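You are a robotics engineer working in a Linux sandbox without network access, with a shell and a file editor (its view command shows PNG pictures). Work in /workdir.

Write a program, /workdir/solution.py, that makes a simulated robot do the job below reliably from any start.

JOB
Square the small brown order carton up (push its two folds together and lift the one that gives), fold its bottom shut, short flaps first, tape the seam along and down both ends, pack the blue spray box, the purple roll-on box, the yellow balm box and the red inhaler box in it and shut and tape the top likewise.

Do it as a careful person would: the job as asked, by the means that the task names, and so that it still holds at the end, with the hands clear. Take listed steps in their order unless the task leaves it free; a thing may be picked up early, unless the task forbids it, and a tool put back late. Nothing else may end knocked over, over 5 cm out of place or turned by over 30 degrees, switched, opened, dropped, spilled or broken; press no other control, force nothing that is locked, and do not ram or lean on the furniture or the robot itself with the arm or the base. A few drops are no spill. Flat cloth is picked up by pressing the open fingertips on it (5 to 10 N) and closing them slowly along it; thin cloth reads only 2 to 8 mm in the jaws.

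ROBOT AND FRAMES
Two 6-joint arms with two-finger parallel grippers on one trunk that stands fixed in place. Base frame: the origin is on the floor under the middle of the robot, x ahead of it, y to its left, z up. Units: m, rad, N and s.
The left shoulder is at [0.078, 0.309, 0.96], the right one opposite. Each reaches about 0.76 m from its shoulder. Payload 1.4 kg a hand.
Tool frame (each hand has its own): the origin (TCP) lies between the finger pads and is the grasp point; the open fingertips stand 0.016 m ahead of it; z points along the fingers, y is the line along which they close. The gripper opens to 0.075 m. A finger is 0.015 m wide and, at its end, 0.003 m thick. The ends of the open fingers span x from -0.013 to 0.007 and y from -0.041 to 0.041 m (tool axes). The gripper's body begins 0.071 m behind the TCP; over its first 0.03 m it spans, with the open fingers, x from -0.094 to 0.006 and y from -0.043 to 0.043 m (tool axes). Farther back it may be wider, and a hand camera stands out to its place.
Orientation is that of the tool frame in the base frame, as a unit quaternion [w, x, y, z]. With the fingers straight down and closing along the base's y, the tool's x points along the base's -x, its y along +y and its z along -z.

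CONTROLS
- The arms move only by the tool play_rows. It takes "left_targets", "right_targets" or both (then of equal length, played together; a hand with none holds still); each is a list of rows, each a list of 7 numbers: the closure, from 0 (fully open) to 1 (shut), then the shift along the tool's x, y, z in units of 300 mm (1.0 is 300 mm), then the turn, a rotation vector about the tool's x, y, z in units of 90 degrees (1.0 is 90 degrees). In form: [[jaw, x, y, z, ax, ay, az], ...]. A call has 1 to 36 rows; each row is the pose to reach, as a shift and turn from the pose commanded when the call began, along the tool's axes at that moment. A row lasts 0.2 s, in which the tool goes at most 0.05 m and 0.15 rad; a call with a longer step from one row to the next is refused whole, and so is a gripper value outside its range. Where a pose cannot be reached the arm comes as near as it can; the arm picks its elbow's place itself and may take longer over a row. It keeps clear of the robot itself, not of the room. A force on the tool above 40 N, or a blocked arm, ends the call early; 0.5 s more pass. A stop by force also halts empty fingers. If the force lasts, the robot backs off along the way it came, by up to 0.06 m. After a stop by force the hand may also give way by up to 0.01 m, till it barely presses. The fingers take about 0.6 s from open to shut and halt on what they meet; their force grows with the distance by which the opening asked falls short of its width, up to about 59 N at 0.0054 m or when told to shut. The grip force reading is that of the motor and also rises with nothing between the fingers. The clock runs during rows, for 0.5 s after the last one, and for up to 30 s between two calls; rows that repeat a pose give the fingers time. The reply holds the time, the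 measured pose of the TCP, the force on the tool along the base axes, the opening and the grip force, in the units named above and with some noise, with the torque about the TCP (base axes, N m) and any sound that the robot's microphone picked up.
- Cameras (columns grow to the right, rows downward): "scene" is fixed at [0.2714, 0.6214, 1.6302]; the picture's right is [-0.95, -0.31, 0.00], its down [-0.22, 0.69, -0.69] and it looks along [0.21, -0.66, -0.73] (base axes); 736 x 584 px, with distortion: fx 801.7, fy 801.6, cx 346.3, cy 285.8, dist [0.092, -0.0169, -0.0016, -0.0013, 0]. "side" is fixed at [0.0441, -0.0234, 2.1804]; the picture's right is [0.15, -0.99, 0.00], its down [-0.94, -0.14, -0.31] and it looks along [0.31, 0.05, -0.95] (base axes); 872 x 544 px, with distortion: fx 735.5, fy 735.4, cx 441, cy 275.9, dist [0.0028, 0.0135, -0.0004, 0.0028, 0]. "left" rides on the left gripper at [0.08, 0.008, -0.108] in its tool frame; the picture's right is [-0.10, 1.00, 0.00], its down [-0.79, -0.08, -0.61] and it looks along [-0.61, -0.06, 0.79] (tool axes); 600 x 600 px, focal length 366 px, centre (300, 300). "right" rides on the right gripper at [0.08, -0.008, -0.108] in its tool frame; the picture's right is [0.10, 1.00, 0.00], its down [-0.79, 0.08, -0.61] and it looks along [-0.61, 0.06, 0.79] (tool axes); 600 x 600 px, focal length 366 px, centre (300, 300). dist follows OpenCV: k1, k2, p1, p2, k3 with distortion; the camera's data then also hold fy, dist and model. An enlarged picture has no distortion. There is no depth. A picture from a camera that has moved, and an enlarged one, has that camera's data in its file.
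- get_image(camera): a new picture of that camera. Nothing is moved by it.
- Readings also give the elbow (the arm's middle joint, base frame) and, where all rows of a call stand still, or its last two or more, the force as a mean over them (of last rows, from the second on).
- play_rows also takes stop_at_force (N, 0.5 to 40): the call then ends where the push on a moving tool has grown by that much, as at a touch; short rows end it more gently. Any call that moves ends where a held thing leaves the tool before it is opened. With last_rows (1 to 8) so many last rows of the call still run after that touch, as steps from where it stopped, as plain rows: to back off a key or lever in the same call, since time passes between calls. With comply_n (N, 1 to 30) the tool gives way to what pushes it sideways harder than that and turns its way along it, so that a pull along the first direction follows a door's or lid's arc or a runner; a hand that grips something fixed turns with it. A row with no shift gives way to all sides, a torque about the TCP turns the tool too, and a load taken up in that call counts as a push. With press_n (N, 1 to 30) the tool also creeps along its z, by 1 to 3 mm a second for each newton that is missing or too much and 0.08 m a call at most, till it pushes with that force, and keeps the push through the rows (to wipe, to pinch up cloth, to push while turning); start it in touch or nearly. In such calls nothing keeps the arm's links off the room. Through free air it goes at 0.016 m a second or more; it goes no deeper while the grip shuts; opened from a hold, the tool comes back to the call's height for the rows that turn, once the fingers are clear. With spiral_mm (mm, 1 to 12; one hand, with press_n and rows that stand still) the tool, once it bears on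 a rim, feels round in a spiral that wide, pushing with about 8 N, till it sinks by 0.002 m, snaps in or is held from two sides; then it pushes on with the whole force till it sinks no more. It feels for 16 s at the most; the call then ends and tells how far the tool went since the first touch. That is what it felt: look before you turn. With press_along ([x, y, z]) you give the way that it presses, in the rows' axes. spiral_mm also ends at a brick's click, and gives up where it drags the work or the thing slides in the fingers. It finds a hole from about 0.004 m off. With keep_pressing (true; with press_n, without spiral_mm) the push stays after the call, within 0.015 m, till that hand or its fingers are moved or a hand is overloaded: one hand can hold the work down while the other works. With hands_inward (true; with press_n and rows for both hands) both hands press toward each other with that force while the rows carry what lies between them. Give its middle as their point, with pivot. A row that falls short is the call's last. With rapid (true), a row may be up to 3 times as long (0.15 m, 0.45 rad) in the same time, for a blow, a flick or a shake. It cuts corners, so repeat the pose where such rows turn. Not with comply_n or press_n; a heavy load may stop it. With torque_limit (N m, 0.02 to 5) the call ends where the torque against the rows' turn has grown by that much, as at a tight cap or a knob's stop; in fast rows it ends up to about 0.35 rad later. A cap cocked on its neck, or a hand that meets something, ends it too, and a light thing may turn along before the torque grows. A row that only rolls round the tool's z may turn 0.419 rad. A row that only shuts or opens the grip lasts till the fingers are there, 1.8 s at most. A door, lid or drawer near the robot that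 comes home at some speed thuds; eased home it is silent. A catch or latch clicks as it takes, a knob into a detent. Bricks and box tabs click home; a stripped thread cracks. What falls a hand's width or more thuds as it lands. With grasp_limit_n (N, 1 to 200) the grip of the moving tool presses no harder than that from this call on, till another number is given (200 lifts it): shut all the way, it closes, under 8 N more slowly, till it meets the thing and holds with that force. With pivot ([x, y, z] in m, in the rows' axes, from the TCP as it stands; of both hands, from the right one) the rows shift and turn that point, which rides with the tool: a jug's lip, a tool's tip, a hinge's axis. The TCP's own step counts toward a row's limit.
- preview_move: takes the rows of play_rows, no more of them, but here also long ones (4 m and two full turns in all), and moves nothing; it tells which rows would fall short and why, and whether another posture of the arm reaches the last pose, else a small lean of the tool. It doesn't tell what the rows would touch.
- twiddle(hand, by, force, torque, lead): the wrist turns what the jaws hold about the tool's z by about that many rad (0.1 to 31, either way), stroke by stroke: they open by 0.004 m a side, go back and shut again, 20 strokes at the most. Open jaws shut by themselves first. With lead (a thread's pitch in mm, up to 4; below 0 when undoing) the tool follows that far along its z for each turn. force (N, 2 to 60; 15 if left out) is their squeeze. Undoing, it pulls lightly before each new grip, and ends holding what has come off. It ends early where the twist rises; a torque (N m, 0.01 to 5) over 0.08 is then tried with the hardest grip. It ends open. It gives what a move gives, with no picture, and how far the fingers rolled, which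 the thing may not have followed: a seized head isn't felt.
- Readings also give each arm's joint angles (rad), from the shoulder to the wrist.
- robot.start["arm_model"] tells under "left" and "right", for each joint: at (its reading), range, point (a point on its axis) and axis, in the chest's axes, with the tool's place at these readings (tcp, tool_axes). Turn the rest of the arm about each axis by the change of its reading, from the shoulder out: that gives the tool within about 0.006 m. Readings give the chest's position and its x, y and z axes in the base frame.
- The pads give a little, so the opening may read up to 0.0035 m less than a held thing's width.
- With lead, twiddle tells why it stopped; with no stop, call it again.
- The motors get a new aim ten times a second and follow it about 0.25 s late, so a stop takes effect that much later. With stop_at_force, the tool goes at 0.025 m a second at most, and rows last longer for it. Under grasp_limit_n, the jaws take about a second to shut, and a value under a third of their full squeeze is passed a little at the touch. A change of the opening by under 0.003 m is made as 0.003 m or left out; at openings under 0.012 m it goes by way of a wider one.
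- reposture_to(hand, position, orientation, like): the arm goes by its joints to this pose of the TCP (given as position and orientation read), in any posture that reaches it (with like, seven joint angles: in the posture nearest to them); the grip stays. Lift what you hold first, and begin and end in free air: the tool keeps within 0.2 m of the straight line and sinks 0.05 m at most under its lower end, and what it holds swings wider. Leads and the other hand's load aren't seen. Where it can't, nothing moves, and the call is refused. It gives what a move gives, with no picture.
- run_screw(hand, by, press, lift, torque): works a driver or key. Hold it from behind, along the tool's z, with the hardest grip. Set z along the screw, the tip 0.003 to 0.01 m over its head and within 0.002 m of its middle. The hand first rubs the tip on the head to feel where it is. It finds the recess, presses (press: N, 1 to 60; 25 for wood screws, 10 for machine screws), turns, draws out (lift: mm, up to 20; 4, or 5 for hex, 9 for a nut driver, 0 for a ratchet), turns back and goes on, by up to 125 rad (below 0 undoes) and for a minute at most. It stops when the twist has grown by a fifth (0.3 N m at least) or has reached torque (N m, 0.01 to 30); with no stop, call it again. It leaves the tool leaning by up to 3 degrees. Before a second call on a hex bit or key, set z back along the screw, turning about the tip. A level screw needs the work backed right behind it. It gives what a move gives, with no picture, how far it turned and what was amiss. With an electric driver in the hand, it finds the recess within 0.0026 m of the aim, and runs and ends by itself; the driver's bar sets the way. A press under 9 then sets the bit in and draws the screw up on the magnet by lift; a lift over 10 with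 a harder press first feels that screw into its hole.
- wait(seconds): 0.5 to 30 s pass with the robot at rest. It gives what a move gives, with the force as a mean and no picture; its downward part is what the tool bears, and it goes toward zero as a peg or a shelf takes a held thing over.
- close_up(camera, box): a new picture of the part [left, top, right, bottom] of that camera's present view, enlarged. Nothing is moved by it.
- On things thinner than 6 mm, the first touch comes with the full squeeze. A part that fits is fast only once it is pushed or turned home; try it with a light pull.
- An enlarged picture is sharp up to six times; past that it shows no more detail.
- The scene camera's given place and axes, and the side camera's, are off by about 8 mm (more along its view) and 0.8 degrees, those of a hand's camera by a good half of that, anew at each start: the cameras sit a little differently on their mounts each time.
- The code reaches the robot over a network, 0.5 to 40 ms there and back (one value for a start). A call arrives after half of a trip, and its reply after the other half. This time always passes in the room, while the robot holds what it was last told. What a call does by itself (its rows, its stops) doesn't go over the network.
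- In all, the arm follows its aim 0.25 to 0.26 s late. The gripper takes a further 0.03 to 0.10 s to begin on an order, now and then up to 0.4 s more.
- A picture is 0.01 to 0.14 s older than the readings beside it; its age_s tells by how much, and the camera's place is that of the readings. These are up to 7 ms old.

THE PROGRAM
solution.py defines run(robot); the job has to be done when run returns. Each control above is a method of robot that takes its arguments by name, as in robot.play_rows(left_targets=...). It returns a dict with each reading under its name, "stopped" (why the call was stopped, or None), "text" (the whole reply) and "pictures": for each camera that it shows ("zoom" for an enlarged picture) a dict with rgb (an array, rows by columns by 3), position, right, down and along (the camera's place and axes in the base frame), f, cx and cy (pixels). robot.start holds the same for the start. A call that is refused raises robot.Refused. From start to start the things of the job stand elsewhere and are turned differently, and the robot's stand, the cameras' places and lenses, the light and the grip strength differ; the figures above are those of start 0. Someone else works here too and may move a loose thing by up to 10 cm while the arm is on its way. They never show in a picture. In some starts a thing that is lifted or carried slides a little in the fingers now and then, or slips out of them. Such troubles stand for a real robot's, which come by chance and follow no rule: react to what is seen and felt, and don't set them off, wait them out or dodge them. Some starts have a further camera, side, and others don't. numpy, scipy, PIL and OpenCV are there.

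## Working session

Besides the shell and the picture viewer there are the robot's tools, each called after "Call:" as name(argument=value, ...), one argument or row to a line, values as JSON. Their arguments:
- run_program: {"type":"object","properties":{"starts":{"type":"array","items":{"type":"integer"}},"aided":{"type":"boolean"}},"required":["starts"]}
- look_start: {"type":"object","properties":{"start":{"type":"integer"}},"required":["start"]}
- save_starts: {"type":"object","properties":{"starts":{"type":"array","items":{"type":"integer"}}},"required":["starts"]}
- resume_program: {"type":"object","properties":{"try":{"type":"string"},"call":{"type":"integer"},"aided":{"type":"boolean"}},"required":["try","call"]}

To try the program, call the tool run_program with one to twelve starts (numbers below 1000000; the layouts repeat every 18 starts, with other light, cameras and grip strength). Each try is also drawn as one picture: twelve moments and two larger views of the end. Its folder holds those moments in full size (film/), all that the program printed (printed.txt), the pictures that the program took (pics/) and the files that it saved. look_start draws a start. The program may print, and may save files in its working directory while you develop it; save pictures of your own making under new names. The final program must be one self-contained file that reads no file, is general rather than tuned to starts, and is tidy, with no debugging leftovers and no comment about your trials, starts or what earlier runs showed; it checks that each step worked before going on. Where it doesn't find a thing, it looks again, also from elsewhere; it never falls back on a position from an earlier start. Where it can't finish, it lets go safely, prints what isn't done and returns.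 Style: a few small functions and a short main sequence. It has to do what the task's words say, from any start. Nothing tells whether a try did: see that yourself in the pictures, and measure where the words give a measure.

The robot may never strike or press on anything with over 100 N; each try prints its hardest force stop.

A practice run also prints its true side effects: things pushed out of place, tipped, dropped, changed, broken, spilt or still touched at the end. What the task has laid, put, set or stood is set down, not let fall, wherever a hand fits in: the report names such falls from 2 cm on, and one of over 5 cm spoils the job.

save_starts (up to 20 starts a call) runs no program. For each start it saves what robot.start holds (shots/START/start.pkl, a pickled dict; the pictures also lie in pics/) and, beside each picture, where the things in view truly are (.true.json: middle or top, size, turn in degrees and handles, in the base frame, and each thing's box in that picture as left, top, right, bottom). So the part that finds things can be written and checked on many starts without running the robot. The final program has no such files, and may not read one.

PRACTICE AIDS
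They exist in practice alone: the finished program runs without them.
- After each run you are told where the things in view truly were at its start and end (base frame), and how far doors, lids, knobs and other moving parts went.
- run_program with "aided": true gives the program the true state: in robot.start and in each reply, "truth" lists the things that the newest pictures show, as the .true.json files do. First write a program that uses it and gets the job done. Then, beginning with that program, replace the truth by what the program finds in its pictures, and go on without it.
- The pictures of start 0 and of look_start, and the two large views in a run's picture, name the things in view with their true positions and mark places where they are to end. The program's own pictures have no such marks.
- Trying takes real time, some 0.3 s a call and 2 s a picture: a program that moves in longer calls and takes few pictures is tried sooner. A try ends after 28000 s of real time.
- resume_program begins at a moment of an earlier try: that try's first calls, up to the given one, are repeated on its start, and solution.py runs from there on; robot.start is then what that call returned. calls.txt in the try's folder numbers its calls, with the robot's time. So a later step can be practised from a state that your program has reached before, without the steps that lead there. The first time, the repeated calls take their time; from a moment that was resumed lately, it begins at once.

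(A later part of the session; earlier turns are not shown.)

View /workdir/runs/169_start5012/film.png

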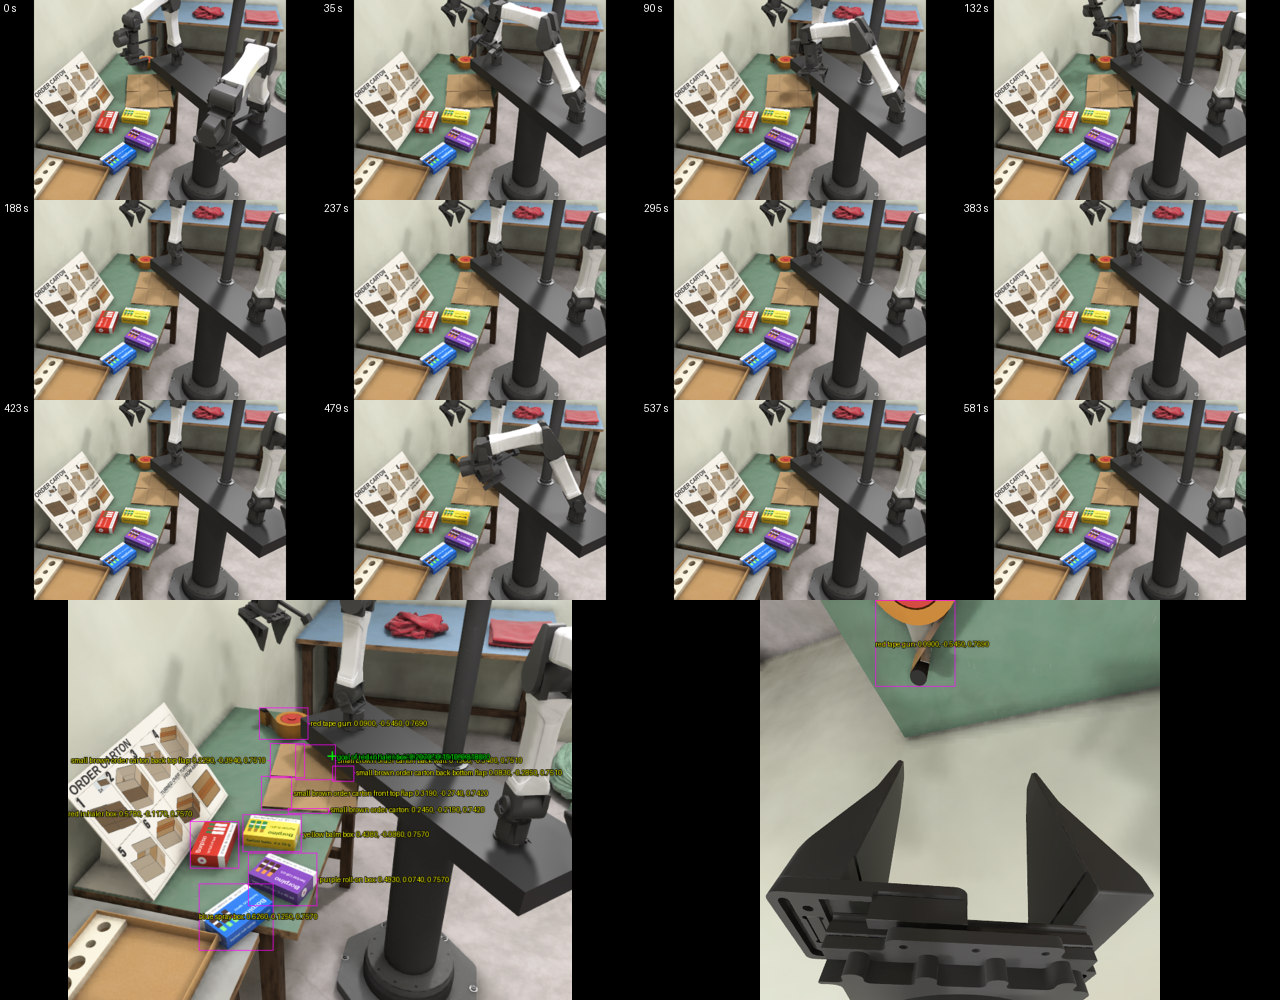

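View /workdir/runs/169_start5006/film.png

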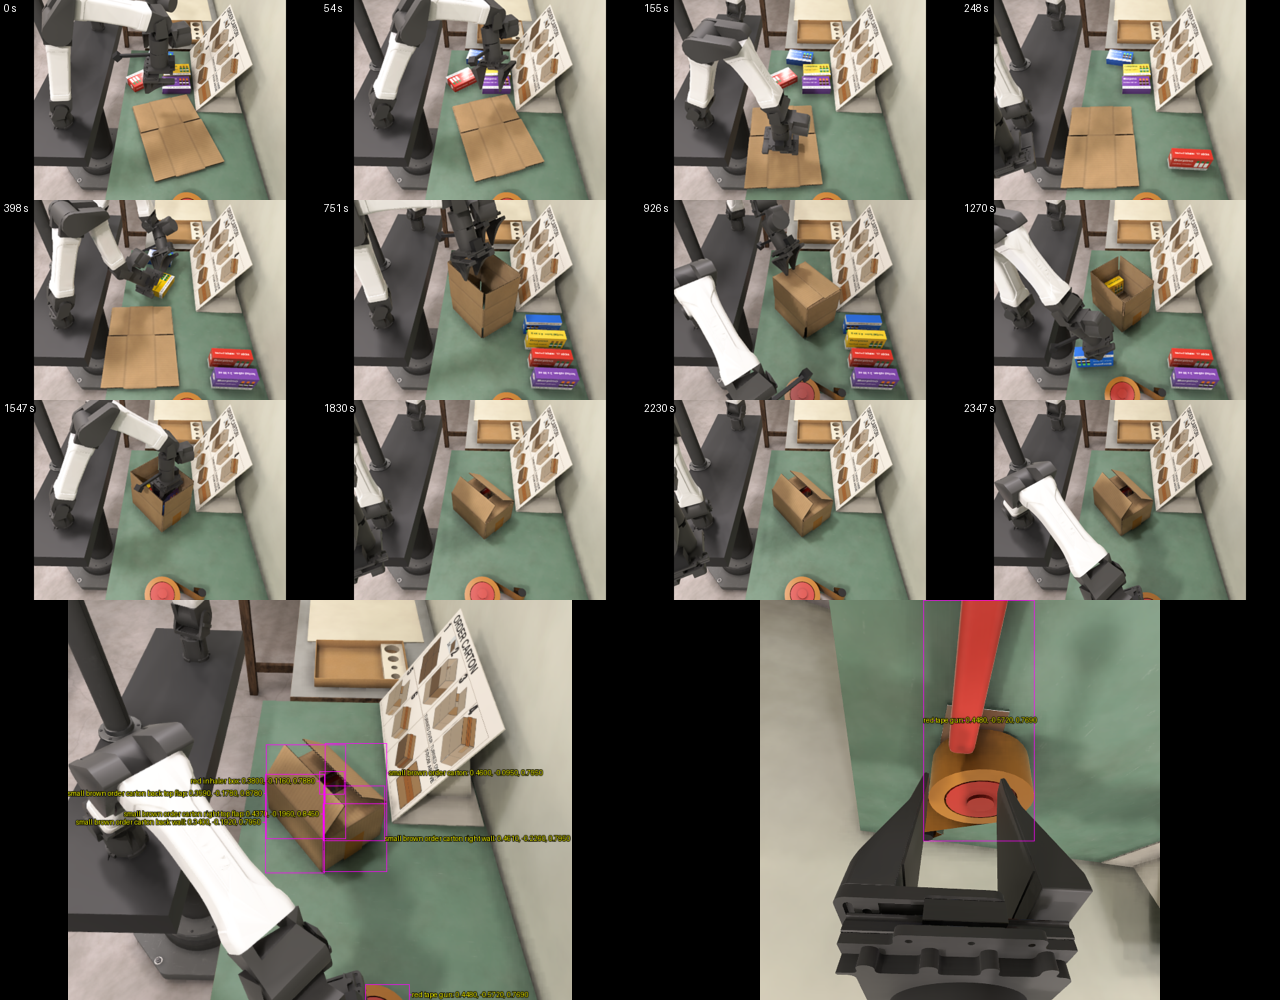

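```bash
cd /workdir && cat src/p4_things.py
```

```text
# ---------------------------------------------------------------------------- the things

LONG, WIDE, CARD, FLAP, SLOT = 0.2, 0.15, 0.0035, 0.076, 0.003
LONG_WALL, SHORT_WALL = 0.106, 0.098
FLAT_CARTON = (LONG + WIDE, LONG_WALL + 2 * FLAP, 0.009)
CARD_COLOUR = np.array([1.23, 1.03, 0.74])
CARD_AND_TAPE = ('brown', 'orange')
BOX = np.array([0.128, 0.035, 0.082])
BOXES = ('blue', 'purple', 'yellow', 'red')
TABLE_TOP = np.array([0.52, 0.98])
LEAFLET, LEAFLET_LEAN = (0.193, 0.42, 0.267), 30
ROLL, ROLLER = np.array([0.037, 0.0085, 0]), np.array([0.1415, -0.0505, 0])
HANDLE = np.array([-0.0885, -0.017, -0.002])
GUN_LEVEL = 0.029
FINGERTIPS = np.array([[0.0067, -0.039, 0.0127], [0.0067, 0.039, 0.0127]])


def on_table(spot, height=0):
    """The pose for x, y and heading."""
    return pose([spot[0], spot[1], TABLE + height], turn(Z, spot[2]))


def spot_of(T):
    return np.r_[T[:2, 3], heading_of(T[:3, 0])]


def carton_shape(T, fold=90, upper=(0, 0, 0, 0), lower=(0, 0, 0, 0)):
    """Walls and flaps round T's z axis, in the order -y, +x, +y, -x; the long walls lie along x."""
    sides, parts = (LONG * X, WIDE * way(fold)), []
    for k, sign in enumerate((1, 1, -1, -1)):
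        width, height = (WIDE, SHORT_WALL) if k % 2 else (LONG, LONG_WALL)
        along = sign * sides[k % 2] / width
        out = np.array([along[1], -along[0], 0])
        middle = sides[1 - k % 2] * (sign if k % 2 else -sign) / 2 + out * CARD / 2
        parts.append((pose(middle, np.column_stack([along, Z, out])), (width, height, CARD)))
        for end, angle in ((1, np.radians(upper[k])), (-1, np.radians(lower[k]))):
            free, face = end * Z * np.cos(angle) - out * np.sin(angle), end * out * np.cos(angle) + Z * np.sin(angle)
            parts.append((pose(middle + (end * Z * height + free * FLAP) / 2, np.column_stack([along, free, face])),
                          (width - 2 * SLOT, FLAP, CARD)))
    return moved(blocks(*parts), T)


def lying_pose(spot, fold):
    """The carton on a long wall, with the end that is to be uppermost to the right of the heading."""
    return on_table(spot, CARD + WIDE * way(fold)[1] / 2) @ pose(0, turn(X, 90))


def lying_carton(spot, fold=2, shut=False):
    return carton_shape(lying_pose(spot, fold), fold, lower=[90 * shut] * 4)


def box_size(flat):
    return BOX[[0, 2, 1]] if flat else BOX


def box_shape(spot, flat):
    return block_on_table(spot, box_size(flat))


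def leaflet_shape(spot):
    depth, width, height = LEAFLET
    slope = turn(Y, LEAFLET_LEAN - 90)
    length = height / slope[2, 0]
    return blocks((on_table(spot) @ pose(-depth / 2 * X, slope) @ pose(length / 2 * X), (length, width, 0.002)))


def block_on_table(spot, size):
    return blocks((on_table(spot, size[2] / 2), size))


def gun_shape(T):
    """The tape roll and the handle."""
    roll = [(pose(ROLL, turn(Z, angle)), (0.1075, 0.0142, 0.05)) for angle in range(0, 180, 15)]
    return moved(blocks(*roll, (pose(HANDLE), (0.13, 0.021, 0.033))), T)


def gun_bulk(T):
    return moved(blocks((pose(ROLL), (0.11, 0.11, 0.058)), (pose(HANDLE), (0.13, 0.025, 0.036)),
                        (pose([0.12, -0.035, 0]), (0.07, 0.06, 0.058))), T)


# ---------------------------------------------------------------------------- getting bearings

def rest_pose(arm):
    return pose([0.18, -0.55 * arm.side, 1.05], facing(-65 * arm.side, 72))


def rest(*arms):
    for arm in arms:
        arm.travel(rest_pose(arm))


def viewpoints(arm, target, distances=(0.25, 0.4), slopes=(35, 85), headings=(0, 360), margin=0.04):
    """Free postures from which the hand's camera sees target above the fingers."""
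    random, count = np.random.default_rng(int(arm.bot.readings['t'])), 8000
    angles = random.uniform([headings[0], 90 + slopes[0], 0], [headings[1], 90 + slopes[1], 360], (count, 3))
    cameras = np.tile(np.eye(4), (count, 1, 1))
    cameras[:, :3, :3] = Rotation.from_euler('ZYZ', angles, degrees=True).as_matrix()
    cameras[:, :3, 3] = target - cameras[:, :3, 2] * random.uniform(*distances, (count, 1))
    off_centre = hinge(0, random.uniform(-0.35, -0.15, count), 0) @ hinge(1, random.uniform(-0.2, 0.2, count), 0)
    q, room = arm.solve(cameras @ off_centre @ inverse(arm.mount))
    q = q[room > 0.1][:400]
    return q[arm.clearance(q) > margin] if len(q) else q


def many_viewpoints(arm, target, count):
    """Varied postures to see target from, as near and steep as the arm's reach allows."""
    for farthest, flattest in ((0.42, 35), (0.52, 28), (0.62, 22)):
        postures = viewpoints(arm, target, (0.27, farthest), (flattest, 85))
        if len(postures) > 100:
            break
    check(len(postures) > count, 'the %s arm has no place to look from' % arm.name)
    return varied(postures, arm.aim, count)


def look_at(arm, target, unlike=None, **limits):
    """Takes a picture of target from the nearest good posture, on another side than unlike."""
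    postures = viewpoints(arm, target, **limits)
    check(len(postures), 'the %s arm has no place to look from' % arm.name)
    cost = np.linalg.norm((postures - arm.aim) * [2, 2, 2, 1, 1, 0.7], axis=1)
    if unlike is not None:
        eyes = (arm.tool(postures) @ arm.mount)[:, :3, 3]
        cost -= 15 * np.linalg.norm(eyes - unlike.place[:3, 3], axis=1).clip(0, 0.2)
    arm.travel(arm.tool(postures[cost.argmin()]))
    return arm.bot.look(arm)


def varied(postures, start, count):
    """Some postures that differ much from each other, in an order that is quick to go through."""
    chosen, tour = [postures[np.abs(postures - start).max(1).argmin()]], [start]
    while len(chosen) < count:
        nearest = np.linalg.norm((postures[:, None] - chosen) * [2, 1.5, 1.5, 1, 1, 0.7], axis=2).min(1)
        chosen.append(postures[nearest.argmax()])
    while chosen:
        tour.append(chosen.pop(np.abs(np.array(chosen) - tour[-1]).max(1).argmin()))
    return tour[1:]


def balance_colours(bot, view, spot):
    """Learns a camera's colour cast from the card."""
    patch = np.random.default_rng(0).uniform(-0.1, 0.1, (200, 3)) * [1, 1, 0]
    points = at(on_table(spot, 0.009), patch)
    if view.shows(points).sum() > 20:
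        tint = np.median(view.sample(view.rgb, view.project(points[view.shows(points)])), axis=0) / CARD_COLOUR
        bot.tints[view.camera] = np.clip(bot.tints.get(view.camera, 1) * tint / tint.mean(), 0.8, 1.2)


def fingertip_pixels(arm, views):
    """Where the open fingers end in a hand's pictures: they are what stays dark in all of them."""
    brightest, pixels = np.max([view.rgb.max(-1) for view in views], 0), []
    for column, row in views[0].project(FINGERTIPS, arm.lens).round().astype(int) - 50:
        window = brightest[row:row + 100, column:column + 100]
        light = np.median(window[:20])
        dark = cv2.morphologyEx(ramp(window, 0.7 * light, 0.55 * light), cv2.MORPH_OPEN, np.ones((3, 3)))
        widths = dark.sum(1)
        top = np.argmax(widths > 3)
        check(top > 0, 'the fingertips are not clearly seen')
        pixels.append((column + np.average(np.arange(100), weights=dark[top:top + 4].sum(0)),
                       row + top - (widths[top] - 3) / (widths[top] - widths[top - 1])))
    return np.array(pixels)


def fingertip_equations(bot, arm, views):
    """What the fingertips in a hand's pictures tell of the errors, linearised."""
    def pixels(errors):
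        return views[0].project(FINGERTIPS, arm.fixtures(errors[18 * bot.arms.index(arm):][:18])[1]).ravel() / 1.5

    rates = np.column_stack([pixels(bot.errors + step) - pixels(bot.errors) for step in 1e-5 * np.eye(48)]) / 1e-5
    return rates, fingertip_pixels(arm, views).ravel() / 1.5 - pixels(bot.errors) + rates @ bot.errors


def find_flat_carton(bot, views):
    """Of the brown patches in the views, the spot of the one that has the carton's outline."""
    grid, fits = Map(), []
    brown = grid.colour(views, ('brown',), [FLAT_CARTON[2]]) - grid.colour(views, ('green',), [FLAT_CARTON[2]])
    for _ in range(3):
        score, (x, y, heading) = grid.search(brown, FLAT_CARTON)
        brown[cells_in(grid, (x, y, heading), FLAT_CARTON[:2])] = 0
        if score > 0.2:
            fits.append(Fit(bot, lying_carton, [x, y, wrap(heading + 90, 180) - 90], [0.02, 0.02, 5], views, ('brown',),
                            0.03))
    fits = [fit for fit in fits if fit.quality > 0.5 and fit.support > 40 and (fit.doubt < [0.01, 0.01, 3]).all()]
    check(fits, 'the flat carton is not in sight')
    return max(fits, key=lambda fit: fit.support * fit.quality).x


def search_flat_carton(bot):
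    """Finds the flat carton with the fixed cameras, or else with the help of the hands' cameras."""
    views = bot.look_fixed()
    for arm in bot.right, bot.left:
        with contextlib.suppress(Trouble):
            return find_flat_carton(bot, views)
        views += [look_at(arm, [0.42, -0.1 * arm.side, TABLE], distances=(0.36, 0.55),
                          slopes=(45, 85))] + bot.look_fixed()
        rest(arm)
    return find_flat_carton(bot, views)


def put_flat_carton(bot, spot):
    bot.places['carton'], bot.obstacles['carton'] = spot, block_on_table(spot, FLAT_CARTON)


def sight(bot, view, shape, reach):
    """Whether a view shows the shape well; the calibration learns from it if so."""
    fit = Fit(bot, lambda _: shape, [], [], [view], ('brown',), reach)
    if fit.quality > 0.5 and fit.support > 60:
        fit.teach()
        return True


def settle_calibration(bot, spot, views, equations):
    """Weighs all views of the carton and the fingertips together; gives the carton's spot."""
    rates, seen = (np.concatenate(part) for part in zip(*equations))
    covariance = np.linalg.inv(rates.T @ rates + np.diag(ERROR_SPREAD ** -2))
    bot.root = np.linalg.cholesky(covariance)
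    pull = np.linalg.solve(bot.root, covariance @ rates.T @ seen - bot.errors)
    fit = Fit(bot, lying_carton, spot, [0.03, 0.03, 5], views, ('brown',), 0.008, pull=pull)
    check(np.mean(np.array(fit.hits) < 0.4 * np.array(fit.totals)) < 0.2, 'the views of the carton do not agree')
    fit.teach()
    return fit.x


def calibrate(bot):
    """Looks at the flat carton from many postures to learn the errors of arms and cameras."""
    bot.obstacles = {'unknown': blocks((pose([0.5, 0, TABLE]), (1, 2, 0.2)), (pose([0.8, 0, 1]), (0.45, 2, 0.6)))}
    bot.errors, bot.root = 0 * bot.errors, np.diag(ERROR_SPREAD)
    bot.learn(0 * bot.errors, np.eye(len(bot.errors)))
    rest(*bot.arms)
    spot = search_flat_carton(bot)
    middle, shape, equations = np.r_[spot[:2], TABLE], lying_carton(spot), []
    views = [view for view in bot.look_fixed(middle, 0.25) if sight(bot, view, shape, 0.035)]
    for arm in bot.arms:
        own = []
        for q in many_viewpoints(arm, middle, 8):
            arm.travel(arm.tool(q), OPEN)
            view = bot.look(arm)
            own += [view] if sight(bot, view, shape, 0.025 if len(own) > 1 else 0.07) else []
        check(len(own) > 4, 'the %s camera saw too little of the carton' % arm.name)
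        equations.append(fingertip_equations(bot, arm, own))
        views += own
        rest(arm)
    put_flat_carton(bot, settle_calibration(bot, spot, views, equations))
    for view in {view.camera: view for view in views}.values():
        balance_colours(bot, view, bot.places['carton'])


def rectangle_round(cells):
    """The rectangle round points along whose sides most of them lie: its spot and size, short side first."""
    def flush(heading):
        local = cells @ turn(Z, heading)[:2, :2]
        return (np.minimum(local - local.min(0),
                           local.max(0) - local) < 0.012).sum() * (np.diff(np.ptp(local, axis=0))[0] > 0)

    heading = max(np.arange(-90, 90, 0.5), key=flush)
    R = turn(Z, heading)[:2, :2]
    return np.r_[R @ ((cells @ R).min(0) + (cells @ R).max(0)) / 2, heading], np.ptp(cells @ R, axis=0)


def cells_in(grid, spot, size):
    return (np.abs(at(inverse(on_table(spot)), grid.points)[..., :2]) < np.array(size) / 2).all(-1)


def find_table(bot, views):
    """The table's frame has its origin in the middle of the front edge and x pointing inward."""
    grid = Map()
    green = cv2.morphologyEx(np.uint8(grid.colour(views, ('green',), [0]) > 0.45), cv2.MORPH_OPEN, np.ones((5, 5)))
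    score, rough = grid.search(green, TABLE_TOP, range(-90, 90, 2))
    check(score > 0.15, 'the table is not in sight')
    middle, size = rectangle_round(grid.points[(green > 0) & cells_in(grid, rough, TABLE_TOP + 0.04)][:, :2])
    check(np.abs(size - TABLE_TOP).max() < 0.05, 'the edges of the table are not clearly seen')
    bot.table = on_table(middle) @ pose(-TABLE_TOP[0] / 2 * X)
    bot.obstacles['table'] = blocks((on_table(middle, -0.1), (TABLE_TOP[0] + 0.01, 2.5, 0.2)))
    card = grid.colour(views, ('white',), [0]) - 3 * grid.colour(views, ('green',), [0])
    _, spot = grid.search(card * cells_in(grid, middle, TABLE_TOP), LEAFLET, [middle[2]])
    bot.places['leaflet'] = Fit(bot, leaflet_shape, spot, [0.02, 0.02, 3], views, ('white',), 0.03).x
    bot.obstacles['leaflet'] = joined([leaflet_shape(bot.places['leaflet']),
                                       block_on_table(bot.places['leaflet'], LEAFLET[:2] + (0.02,))])
    bot.obstacles['wall'] = blocks((bot.table @ pose((TABLE_TOP[0] + 0.1) * X), (0.2, 2.5, 2)))


def others_than(bot, *names):
    return joined([shape for name, shape in bot.obstacles.items() if name not in names + ('table', 'wall', 'unknown')])


@contextlib.contextmanager
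def supposing(bot, **shapes):
    known, bot.obstacles = bot.obstacles, bot.obstacles | shapes
    try:
        yield
    finally:
        bot.obstacles = known


def gun_candidates(views, near):
    """Rough spots of the tape gun: the orange roll's place, and the red handle's way from there."""
    grid = Map() if near is None else Map(near[:2], (0.3, 0.3))
    roll = grid.cover(grid.colour(views, ('orange', 'red'), [0.01, 0.03, 0.05]), (0.09, 0.09), 0)
    roll = np.minimum(roll, 3 * grid.cover(grid.colour(views, ('orange',), [0.01, 0.03, 0.05]), (0.09, 0.09), 0))
    middle = grid.points.reshape(-1, 3)[roll.argmax()]
    spots = [np.r_[(middle - turn(Z, heading) @ ROLL)[:2], heading] for heading in range(-180, 180, 4)]
    handle = HANDLE + np.linspace(-0.06, 0.06, 13)[:, None] * X
    red = np.array([[np.prod(view.share(at(on_table(spot, GUN_LEVEL), handle), 'red')) for view in views]
                    for spot in spots])
    best = red.sum(1).argmax()
    return [spots[best]] * bool(roll.max() > 0.35 and red[best].max() > 4) + [near] * (near is not None)


def find_gun(bot, views, near=None):
    fits = [Fit(bot, lambda s: gun_shape(on_table(s, GUN_LEVEL)), spot, [0.02, 0.02, 10], views, ('orange', 'red'),
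                0.015)
            for spot in gun_candidates(views, near)]
    fits = [fit for fit in fits if fit.support > 30 and fit.quality > 0.6 and (fit.doubt < [0.003, 0.003, 2]).all()]
    check(fits, 'the tape gun is not clearly seen')
    spot = max(fits, key=lambda fit: fit.support * fit.quality).x
    bot.places['gun'], bot.obstacles['gun'] = spot, gun_bulk(on_table(spot, GUN_LEVEL))


def search_gun(bot, views, near=None):
    """Finds the tape gun in the views, or else in new ones."""
    for slopes in ((45, 85), (30, 60)):
        with contextlib.suppress(Trouble):
            return find_gun(bot, views, near)
        target = at(bot.table, [0.2, 0.15 - TABLE_TOP[1] / 2, 0]) if near is None else on_table(near)[:3, 3]
        views = [look_at(bot.right, target, distances=(0.3, 0.5), slopes=slopes)] + bot.look_fixed()
    find_gun(bot, views)


def box_candidates(bot, colour, views):
    """Rough spots where the views show a box of this colour on the table, standing or flat."""
    grid = Map()
    allowed = cells_in(grid, spot_of(bot.table @ pose((TABLE_TOP[0] / 2 - 0.02) * X)), TABLE_TOP + [0.04, 0.08])
    allowed &= gap_to_shape(np.insert(grid.points + (TABLE + GUN_LEVEL) * Z, 3, 0, -1)[:, :, None],
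                            bot.obstacles['gun']) > 0.01
    for flat in (False, True):
        size = box_size(flat)
        heights = size[2] * np.array([0.2, 0.5, 0.9])
        values = (grid.colour(views, (colour,), heights) - grid.colour(views, ('green',), heights)) * allowed
        score, spot = grid.search(values, size)
        if score > 0.15:
            yield spot, flat


def fit_box(bot, colour, spot, flat, views, reach):
    return Fit(bot, lambda s: box_shape(s, flat), spot, [reach, reach, 800 * reach], views, (colour, 'white'), reach,
               others_than(bot, colour))


def accept_box(bot, colour, fit, flat, least):
    if fit.quality > least and fit.support > 40 and (fit.doubt < [0.003, 0.003, 2]).all():
        put_box(bot, colour, fit.x, flat)
        if fit.quality > 0.6:
            fit.teach()
        return True


def find_box(bot, colour, views):
    """Whether the views show the box clearly anywhere on the table."""
    fits = [(fit_box(bot, colour, spot, flat, views, 0.018), flat) for spot, flat in box_candidates(bot, colour, views)]
    return fits and accept_box(bot, colour, *max(fits, key=lambda found: found[0].quality), 0.45)


def put_box(bot, colour, spot, flat):
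    bot.places[colour], bot.flat[colour], bot.obstacles[colour] = spot, flat, box_shape(spot, flat)


def look_round(bot, target, slopes):
    """Two close views of target by the nearer arm, which keeps above all boxes, and the fixed views."""
    arm = min(bot.arms, key=lambda a: np.linalg.norm(a.shoulder - target))
    with supposing(bot, unknown=bot.obstacles.get('unknown', blocks((bot.table, (2, 2, 0.18))))):
        views = [look_at(arm, target, distances=(0.25, 0.45), slopes=slopes)]
        views.append(look_at(arm, target, views[0], distances=(0.25, 0.45), slopes=slopes))
        rest(*bot.arms)
    return views + bot.look_fixed()


def search_box(bot, colour, views):
    """Finds a box in the views, or else in new ones."""
    for slopes in ((45, 85), (30, 60), (65, 88), None):
        if find_box(bot, colour, views):
            return
        check(slopes, 'the %s box is not to be found' % colour)
        spots = [spot for spot, _ in box_candidates(bot, colour, views)] + [bot.places.get(colour, [0.45, 0.1])]
        views = look_round(bot, np.r_[spots[0][:2], TABLE + 0.03], slopes)


def track_box(bot, colour, *arms):
    """Looks at a box where it should be, and farther afield if it is not there."""
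    spot, flat = bot.places[colour], bot.flat[colour]
    views = [bot.look(arm) for arm in arms] + bot.look_fixed(on_table(spot, 0.03)[:3, 3])
    if not accept_box(bot, colour, fit_box(bot, colour, spot, flat, views, 0.012), flat, 0.55):
        search_box(bot, colour, views)


def survey(bot):
    """Finds the table, the leaflet, the tape gun and the boxes."""
    carton, views = on_table(bot.places['carton']), bot.look_fixed()
    for arm in bot.arms:
        target = np.r_[0.9 * bot.places['carton'][0], carton[1, 3] - 0.33 * arm.side, TABLE]
        for q in varied(viewpoints(arm, target, (0.33, 0.45), (45, 85)), arm.aim, 3 - arm.side):
            arm.travel(arm.tool(q))
            views.append(bot.look(arm))
        rest(arm)
    find_table(bot, views)
    search_gun(bot, views)
    for colour in [colour for colour in BOXES if not find_box(bot, colour, views)]:
        search_box(bot, colour, views)
    del bot.obstacles['unknown']
```

```bash
cd /workdir && sed -n 1,66p src/p7_close.py; grep -n -A32 "^def slide_carton\|^def shift_carton_aside\|^def track_flat" src/p6_square.py src/p5_boxes.py | cut -d- -f3- | head -110; grep -n -A42 "def travel" src/p2_arm.py; grep -n -A14 "^def shut_and_tape" src/p8*.py; sed -n '1275,1300p' runs/169_start5006/calls.txt | cut -c1-150
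```

```text
# ---------------------------------------------------------------------------- the standing carton
# Its frame has x along the seam, toward the left hand, and y toward the right shoulder.

FAR, LEFT_END, NEAR, RIGHT_END = range(4)
TOP = (LONG_WALL + CARD) / 2
LEGS = LONG_WALL / 2 + FLAP
CREASE = 0.2    # the torque that bends a flap


def stand_height(bot):
    return TOP if bot.upright else LEGS


def standing_pose(bot, spot=None):
    return on_table(bot.places['carton'] if spot is None else spot, stand_height(bot))


def standing_carton(bot, x):
    """The shape for a spot, the angle between the walls, the upper flaps' angles and how it and its legs lean."""
    K, (lean, far, near) = standing_pose(bot, x[:3]), x[8:] if len(x) > 8 and not bot.upright else (0, 0, 0)
    return carton_shape(turned(K, K[:3, 0], lean, at(K, TOP * Z)), x[3], x[4:8],
                        np.array([far, 0, near, 0]) + 90 * bot.upright)


def put_standing_carton(bot, spot=None, flaps=None):
    bot.places['carton'], bot.lying = bot.places['carton'] if spot is None else spot, False
    bot.flaps = bot.flaps if flaps is None else np.array(flaps, float)
    bot.obstacles['carton'] = standing_carton(bot, np.r_[bot.places['carton'], bot.fold, bot.flaps])


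def fit_carton(bot, spot, flaps, views, reach, loose):
    spread = np.r_[reach, reach, 400 * reach, 4, loose * np.ones(4), 1.5, 2, 2]
    return Fit(bot, lambda x: standing_carton(bot, x), np.r_[spot, bot.fold, flaps, 0, 0, 0], spread, views,
               CARD_AND_TAPE,
               reach, others_than(bot, 'carton', *bot.packed))


def accept_carton(bot, fit):
    if fit.quality > 0.55 and fit.support > 80 and (fit.doubt[:3] < [0.002, 0.002, 1]).all():
        bot.fold = fit.x[3]
        put_standing_carton(bot, fit.x[:3], fit.x[4:8])
        fit.teach()
        return True


def standing_fits(bot, views):
    """Fits of the standing carton, begun with the ways in which folded flaps spring back."""
    spot, size = bot.places['carton'], (LONG, WIDE, stand_height(bot) + TOP + 0.03)
    found = locate(views, CARD_AND_TAPE, size, Map(spot[:2], (0.25, 0.25)), np.arange(38, 218, 6))[1]
    for start in [found] + [spot] * (not bot.lying):
        for flaps in ((0, 0, 0, 0), (0, 45, 0, 45), (45, 87, 0, 87), (55, 87, 55, 87), (90, 90, 90, 90)):
            yield fit_carton(bot, start, flaps, views, 0.03, 15)


def find_carton(bot):
    """Looks for the carton afresh: it may have been moved, have sprung open or lie on its side."""
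    for slopes in ((35, 60), (50, 85), (25, 50)):
        views = carton_views(bot, slopes)
        fits = [(fit, accept_lying_carton) for fit in lying_fits(bot, views)] if not bot.packed else []
        fits += [(fit, accept_carton) for fit in standing_fits(bot, views)] if bot.fold > 70 else []
        fit, accept = max(fits, key=lambda found: found[0].support * found[0].quality)
        if accept(bot, fit):
            return
    raise Trouble('the carton is not clearly seen')

src/p5_boxes.py:95:def track_flat_carton(bot, *arms):
    spot = bot.places['carton']
    middle = np.r_[spot[:2], TABLE]
    views = [bot.look(arm) for arm in arms] + bot.look_fixed(middle, 0.3)
    fit = Fit(bot, lying_carton, spot, [0.02, 0.02, 8], views, ('brown',), 0.03, others_than(bot, 'carton'))
    if fit.quality < 0.55 or fit.support < 80 or (fit.doubt > [0.002, 0.002, 1]).any():
        views.append(look_at(bot.right, middle, distances=(0.3, 0.45), slopes=(50, 85)))
        fit.x = find_flat_carton(bot, views)
    put_flat_carton(bot, fit.x)


src/p5_boxes.py:106:def slide_carton(bot, goal, distance, angle):
    """Brings the flat carton near a spot, stroke by stroke."""
    arm = bot.right
    for _ in range(8):
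        start = bot.places['carton']
        if near_spot(start, goal, distance, angle):
            return
        grips = ((spots, slide_grip(arm, 'carton', FLAT_CARTON, spots))
                 for spots in free_ways(bot, 'carton', FLAT_CARTON, goal))
        spots, grip = next((found for found in grips if found[1] is not None), (None, None))
        check(grip is not None, 'there is no way to slide the carton')
        hover(arm, on_table(start, FLAT_CARTON[2]) @ grip, 0.07, 0.15)
        track_flat_carton(bot, arm)
        if near_spot(bot.places['carton'], start, 0.01, 3):
            hover(arm, on_table(start, FLAT_CARTON[2]) @ grip, 0.07, 0.06)
            slide(arm, 'carton', FLAT_CARTON, spots, grip)
            put_flat_carton(bot, spots[-1])
            arm.move(arm.raised(arm.goal, 0.08))
            track_flat_carton(bot, arm)
    check(near_spot(bot.places['carton'], goal, 2 * distance, 2 * angle), 'the carton does not follow the hand')


src/p5_boxes.py:128:def shift_carton_aside(bot):
    """Makes room in the middle of the table by sliding the carton toward the tape gun."""
    spots = np.array([table_spot(bot, 0.105, y, -90) for y in np.arange(-0.25, 0.1, 0.005)])
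    gap, _ = footing(bot, spots, FLAT_CARTON, ('carton',) + BOXES)
    slide_carton(bot, spots[(gap > 0.02).argmax()], 0.015, 5)


class Clamp:
    """A finger pad of each hand on the two ends of a thing's x axis, which rolls between them.

    Only the pads grip, so the jaws are open, and the other finger reaches past the thing's edge.
    frames are the thing's poses along the way and rolls how far it has rolled at each. The
    hands' paths have two more poses at either end: gap outside the thing, and drawn back.
    """

    def __init__(self, bot, name, shape, contact, frames, rolls, gap, opening):
        self.bot, self.frames, self.opening = bot, np.pad(frames, ((2, 2), (0, 0), (0, 0)), 'edge'), opening
        self.paths, self.pads, self.score = {}, {}, 1
        toward_left = 1 if frames[0][1, 0] > 0 else -1
        for arm in bot.arms:
            tools, pads, costs = clamp_tools(-arm.side * toward_left, tuple(contact), tuple(rolls), gap, opening)
            idle = np.c_[pads * [1, -1, 1], np.ones(len(pads))]
            clear = gap_to_shape(np.einsum('nkij,nj->nki', tools, idle) * [1, 1, 1, 0], shape) > 0.007
            options, pads, costs = self.frames @ tools[clear], pads[clear], costs[clear]
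            scores = arm.rate(options, ignore=(name,), opening=opening, touch=moved(shape, self.frames[:, None, None]))
            best = (np.minimum(scores, 0.012) - costs - (scores < 0.003)).argmax()
            self.paths[arm], self.pads[arm] = options[best], pads[best]
            self.score = min(self.score, scores[best] if scores[best] >= 0.003 else -1)
            if self.score < 0:
                return
        apart = gap_between_arms(*(arm.balls(arm.solve(path)[0], opening) for arm, path in self.paths.items()))
        self.score = min(self.score, apart.min() + 0.004)

271:    def travel(self, T, opening=None):
272-        """Goes to T by a way round all known things."""
273-        goal, room = self.solve(T)
274-        check(room > -0.01, 'the %s arm cannot reach a pose' % self.name)
275-        if not self.other.busy and gap_between_arms(self.balls(goal, opening),
276-                                                    self.other.balls(self.other.joints)) < -0.003:
277-            rest(self.other)
278-        self.opening = self.opening if opening is None else opening
279-        self.trim, self.push = np.zeros(6), (np.zeros(3), TIP)
280-        orders = []
281-        for q in route(self.clearance, self.aim, goal):
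282-            count = int(np.abs(q - self.aim).max() / 0.1) + 1
283-            orders += [self.order(step) for step in np.linspace(self.aim, q, count + 1)[1:]]
284-        self.bot.send({self: orders})
285-
286-
287-def route(clearance, start, goal):
288-    """Waypoints in joint space from start to goal, by way of up to two random postures."""
289-    ends = np.array([start, goal])
290-    tight = clearance(ends) - 0.003
291-
292-    def free(a, b, margin=0.025, slack=0):
293-        q = np.linspace(a, b, int(np.abs(b - a).max() / 0.04) + 2)
294-        needed = (tight + 0.06 * np.maximum(np.abs(q[:, None] - ends).max(-1) - slack, 0)).min(-1)
295-        return (clearance(q) > np.minimum(needed, margin)).all()
296-
297-    def length(*path):
298-        return np.linalg.norm(np.diff([start, *path, goal], axis=0) * [2, 2, 2, 1, 1, 0.5], axis=1).sum()
299-
300-    if free(start, goal, 0.02, 0.12):
301-        return [goal]
302-    random = np.random.default_rng(0)
303-    for spread in (0.15, 0.25, 0.35, 0.5, 0.5, 0.7):
304-        vias = start + random.uniform(-0.2, 1.2, (80, 1)).clip(0, 1) * (goal - start)
305-        vias = np.clip(vias + random.normal(0, spread, vias.shape), JOINT_LOW + 0.15, JOINT_HIGH - 0.15)
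306-        vias = sorted(vias[(clearance(vias) > 0.025) & (vias[:, 2] > 0.5)], key=length)
307-        firsts, lasts = [], []
308-        for q in vias:
309-            ways = free(start, q), free(q, goal)
310-            if all(ways):
311-                return [q, goal]
312-            firsts += [q] * int(ways[0])
313-            lasts += [q] * int(ways[1])
src/p8_tape.py:245:def shut_and_tape(bot):
src/p8_tape.py-246-    stand_up(bot)
src/p8_tape.py-247-    fold_flaps(bot)
src/p8_tape.py-248-    take_gun(bot)
src/p8_tape.py-249-    tape_near_half(bot)
src/p8_tape.py-250-    whole = tape_far_half(bot)
src/p8_tape.py-251-    lay_gun_down(bot, bot.places['gun'])
src/p8_tape.py-252-    check(whole, 'the tape tore on the way')
src/p8_tape.py-253-    check_tape(bot)
src/p8_tape.py-254-    bot.seams += 1
1275 1975.8 s play_rows
1276 1979.0 s play_rows
1277 1980.1 s play_rows
1278 1981.1 s play_rows
1279 1982.8 s play_rows
1280 1985.2 s play_rows
1281 1988.7 s play_rows
1282 1993.9 s play_rows
1283 1993.9 s get_image
1284 1993.9 s close_up
1285 1994.0 s close_up
1286 1995.2 s play_rows
1287 1995.9 s play_rows
1288 1996.6 s play_rows
1289 1999.6 s play_rows
1290 2001.7 s play_rows
1291 2003.6 s play_rows
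1292 2004.3 s reposture_to
1293 2005.1 s reposture_to
1294 2006.2 s play_rows
1295 2006.9 s play_rows
1296 2007.9 s play_rows
1297 2010.8 s play_rows
1298 2012.0 s play_rows
1299 2012.7 s play_rows
1300 2013.7 s play_rows
```

```bash
cd /workdir && awk '{print $0}' runs/169_start5006/calls.txt | cut -c1-110 | sed -n '1180,1260p' | head -90; sed -n 175,346p src/p7_close.py
```

```text
1180 1809.9 s play_rows
1181 1810.8 s play_rows
1182 1813.8 s play_rows
1183 1814.9 s play_rows
1184 1815.7 s play_rows
1185 1816.6 s play_rows
1186 1819.1 s play_rows
1187 1824.0 s play_rows
1188 1830.3 s play_rows
1189 1831.0 s play_rows
1190 1831.8 s play_rows
1191 1835.1 s play_rows
1192 1835.2 s get_image
1193 1838.5 s play_rows
1194 1841.6 s play_rows
1195 1841.6 s get_image
1196 1845.0 s play_rows
1197 1845.0 s get_image
1198 1845.1 s get_image
1199 1853.0 s close_up
1200 1853.0 s close_up
1201 1855.7 s play_rows
1202 1855.7 s get_image
1203 1855.8 s get_image
1204 1855.8 s get_image
1205 1863.3 s play_rows
1206 1863.4 s get_image
1207 1863.4 s close_up
1208 1863.5 s close_up
1209 1864.8 s play_rows
1210 1865.5 s play_rows
1211 1866.3 s play_rows
1212 1867.0 s play_rows
1213 1868.8 s play_rows
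1214 1870.3 s play_rows
1215 1872.0 s play_rows
1216 1874.2 s play_rows
1217 1879.3 s play_rows
1218 1880.1 s play_rows
1219 1883.2 s play_rows
1220 1884.4 s play_rows
1221 1885.1 s play_rows
1222 1886.8 s play_rows
1223 1889.2 s play_rows
1224 1892.8 s play_rows
1225 1897.8 s play_rows
1226 1897.9 s get_image
1227 1897.9 s close_up
1228 1898.0 s close_up
1229 1899.5 s play_rows
1230 1900.2 s play_rows
1231 1903.2 s play_rows
1232 1904.5 s play_rows
1233 1905.9 s play_rows
1234 1908.0 s play_rows
1235 1909.9 s play_rows
1236 1910.6 s reposture_to
1237 1911.4 s reposture_to
1238 1912.5 s play_rows
1239 1913.2 s play_rows
1240 1914.2 s play_rows
1241 1917.1 s play_rows
1242 1918.3 s play_rows
1243 1919.0 s play_rows
1244 1920.0 s play_rows
1245 1922.3 s play_rows
1246 1927.3 s play_rows
1247 1933.5 s play_rows
1248 1934.2 s play_rows
1249 1935.0 s play_rows
1250 1938.0 s play_rows
1251 1938.0 s get_image
1252 1941.0 s play_rows
1253 1943.8 s play_rows
1254 1943.8 s get_image
1255 1946.7 s play_rows
1256 1946.8 s get_image
1257 1946.8 s get_image
1258 1952.2 s close_up
1259 1952.3 s close_up
1260 1959.1 s play_rows
        if near_spot(bot.places['carton'], goal, *tolerance):
            return
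        rest(bot.right)
        approach(bot, {bot.left: (inverse(standing_pose(bot)) @ plan()[0], 0.04)})
        carry_by_flap(bot, plan())
        put_standing_carton(bot, goal)
        track_carton(bot, bot.left)
    check(near_spot(bot.places['carton'], goal, 0.02, 6), 'the carton does not follow the hand')


def shove_carton(bot, goal):
    """Both hands slide the carton by its ends, if need be and if they can; folded flaps are no handle."""
    shape = carton_shape(np.eye(4), bot.fold, bot.flaps, [90 * bot.upright] * 4)
    frames = [standing_pose(bot, spot) for spot in np.linspace(*stroke(bot.places['carton'], goal)[0], 3)]
    clamp = Clamp(bot, 'carton', shape, (LONG / 2 + CARD, 0.056, 0.027), frames, (0, 0, 0), 0.025, OPEN)
    if clamp.score > 0 and not near_spot(bot.places['carton'], goal, 0.022, 5):
        clamp.hover()
        clamp.play(3.9, 0)
        put_standing_carton(bot, goal)
        track_carton(bot, *bot.arms, loose=4)


def true_up(bot):
    """Shears the standing carton by its long flaps till it is square, or the short flaps would jam."""
    left, right = bot.arms
    for overshoot in (2, 4, 7, 11, None):
        if bot.seams or abs(bot.fold - 90) < 2.5:
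            return
        check(overshoot, 'the standing carton does not stay square')
        holds = {left: pinch(bot, FAR, 0.04, 0.06, 45, bot.flaps[FAR]),
                 right: pinch(bot, NEAR, -0.05, 0.06, 62, bot.flaps[NEAR])}
        K = approach(bot, {arm: (backed(T, 0.055), 0.04) for arm, T in holds.items()})
        bot.move({arm: [K @ T] for arm, T in holds.items()}, step=0.01)
        bot.settle(left, right)
        bot.move({left: [], right: []}, opening=0)
        wanted = 90 + (overshoot if bot.fold < 90 else -1)
        right.move_by(K[:3, :3] @ (way(wanted) - way(bot.fold)) * WIDE, step=0.004)
        bot.settle(left, right, ignore=(Z, K[:3, 1]), rounds=2)
        bot.move({left: [], right: []}, opening=0.04)
        bot.move({arm: [backed(arm.goal, 0.055)] for arm in bot.arms}, step=0.012)
        bot.fold = 90
        track_carton(bot, left, right)


# ---------------------------------------------------------------------------- folding the flaps

def against_flap(bot, k, angle, r, aside, R, tip=TIP):
    """The tool with tip on a flap's outer face, r from the hinge; the push that folds the flap; tip."""
    F = flap_frame(bot, k, angle)
    return tip_at(at(F, [0, r, CARD / 2]) + aside, R, tip), -CREASE / r * F[:3, 2], tip


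def push_flaps(bot, K, steps, share=1, **how):
    """Takes hands to poses, with pushes, that are given in the carton's frame K."""
    bot.move({arm: [K @ T] for arm, (T, _, _) in steps.items()}, **how,
             pushes={arm: (share * K[:3, :3] @ force, tip) for arm, (_, force, tip) in steps.items()})


def fold_short_flaps(bot):
    """Folds both short flaps at once, lest the carton slide; the open right fingers then hold both down."""
    left, right = bot.arms

    def by_left(angle):
        r, pitch = (np.interp(angle, (0, 42, 97), values) for values in ((0.064, 0.054, 0.038), (10, 25, 25)))
        return against_flap(bot, LEFT_END, angle, r, 0.022 * Y, facing(180, pitch))

    def by_right(angle):
        r, pitch = (np.interp(angle, (0, 42, 95), values) for values in ((0.066, 0.058, 0.0625), (62, 70, 76)))
        return against_flap(bot, RIGHT_END, angle, r, 0.034 * Y, facing(-90, pitch), TIP - OPEN / 2 * Y)

    start = np.clip(min(bot.flaps[[LEFT_END, RIGHT_END]]), 0, 30)
    ready = {left: shifted(by_left(start)[0], 0.015 * X), right: shifted(by_right(start)[0], -0.015 * X)}
    K = approach(bot, {left: (shifted(ready[left], [0.03, 0, 0.03]), 0.05),
                       right: (shifted(ready[right], 0.04 * Z), OPEN)})
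    bot.move({arm: [K @ T] for arm, T in ready.items()}, step=0.012)
    bot.settle(left, right)
    push_flaps(bot, K, {left: by_left(start), right: by_right(start)}, 0, step=0.005)
    for first, second in ((10, 10), (25, 25), (42, 42), (68, 48), (84, 60), (97, 74), (97, 95)):
        if first > start:
            push_flaps(bot, K, {left: by_left(first), right: by_right(second)}, step=0.005)
    left.press(0 * Z, K @ shifted(by_left(97)[0], [0.03, 0, 0.035]), K @ shifted(by_left(97)[0], [0.09, 0, 0.06]),
               step=0.012)
    right.press(-2 * CREASE / 0.0625 * Z)
    right.settle(rounds=2)
    bot.flaps[[LEFT_END, RIGHT_END]] = 95
    put_standing_carton(bot)


def end_pinch(bot, k, angle):
    """A hold on a long flap's end; a shallower one if the other long flap has sprung into the way."""
    if k == FAR and bot.flaps[NEAR] > 20:
        return pinch(bot, k, 0.097, 0.057, 20, angle)
    return pinch(bot, k, 0.089, 0.057, 28 if bot.upright else 20, angle)


def roll_long_flap(bot, k, end):
    """The left fingers pinch a long flap at its end and roll it most of the way shut."""
    left = bot.left
    opening = np.interp(bot.flaps[k], (30, 60), (0.04, 0.024))
    K = approach(bot, {left: (backed(end_pinch(bot, k, bot.flaps[k]), 0.055), opening)})
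    start = bot.flaps[k]
    left.move(K @ backed(end_pinch(bot, k, start), 0.04))
    left.settle()
    left.move(K @ end_pinch(bot, k, start), step=0.008)
    left.set_jaws(0, grasp_limit_n=40)
    check(holds_card(left), 'a long flap was not gripped')
    left.press(-3 * Z)
    left.move(*[K @ end_pinch(bot, k, angle) for angle in np.linspace(start, end, 6)[1:]], step=0.006, angle=3.5)
    bot.flaps[k] = end
    put_standing_carton(bot)
    return K


def slip_off(bot, K, k, angle):
    T = K @ end_pinch(bot, k, angle)
    bot.left.press(0 * Z, T, step=0.01)
    bot.left.set_jaws(0.016)
    bot.left.move(T, backed(shifted(T, 0.02 * K[:3, 0]), 0.03), step=0.01)


def press_far_flap(bot):
    """The right fingers leave the short flaps, once the far one holds them, and press that flat.

    They come down steeply so as not to slip, and then lean away to make room for the left arm.
    """
    right, rolled, handed = bot.right, bot.flaps[FAR] < 65, 68 if bot.upright else 73

    def on_flap(angle, R=facing(-90, 76)):
        return against_flap(bot, FAR, angle, 0.044, -0.055 * X, R)

    K = roll_long_flap(bot, FAR, handed) if rolled else standing_pose(bot)
    above = right.raised(K @ on_flap(bot.flaps[FAR])[0], 0.035)
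    if right.busy:
        right.press(0 * Z, right.raised(right.goal, 0.05), step=0.012)
        right.move(above, step=0.012, opening=0)
    else:
        right.travel(above, 0)
    right.settle()
    push_flaps(bot, K, {right: on_flap(bot.flaps[FAR])}, 1.2, step=0.005)
    if rolled:
        slip_off(bot, K, FAR, handed)
    push_flaps(bot, K, {right: on_flap(90)}, 3, step=0.005)
    right.move(K @ on_flap(90, facing(-64, 60, -18))[0], angle=4)
    bot.flaps[FAR] = 90
    put_standing_carton(bot)


def press_near_flap(bot):
    """One left finger folds the near flap flat, and the other one lands on the far flap."""
    left = bot.left

    def fork(angle):
        return against_flap(bot, NEAR, angle, 0.057, 0.066 * X, facing(195, np.interp(angle, (35, 90), (35, 50))),
                            TIP - 0.02 * Y)

    start = 90 if bot.flaps[NEAR] > 75 else 35
    ready = shifted(fork(start)[0], 0.021 * flap_frame(bot, NEAR, start)[:3, 2])
    if bot.flaps[NEAR] < 33:
        K = roll_long_flap(bot, NEAR, 68)
        bot.wait(5)
        slip_off(bot, K, NEAR, 42)
        left.move(K @ shifted(ready, [0.05, 0, 0.03]), K @ ready, step=0.015, opening=0.04)
    else:
        K = approach(bot, {left: (ready, 0.04)})
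    left.settle()
    for angle, share in ((50, 1.2), (68, 1.9), (80, 2.5), (90, 2.9)):
        angle = max(angle, start)
        push_flaps(bot, K, {left: fork(angle)}, share, step=0.006, tether=True)
        left.settle(ignore=[(K @ flap_frame(bot, NEAR, angle))[:3, 2]], rounds=2, tolerance=0.006, limit=0.02)
    left.press(-12 * Z)
    check(np.abs((left.place - left.goal)[:3, 3] @ K[:3, 1:3]).max() < 0.013, 'the long flaps are not both held down')
    bot.right.press(0 * Z, shifted(bot.right.goal, 0.06 * Z), step=0.012)
```

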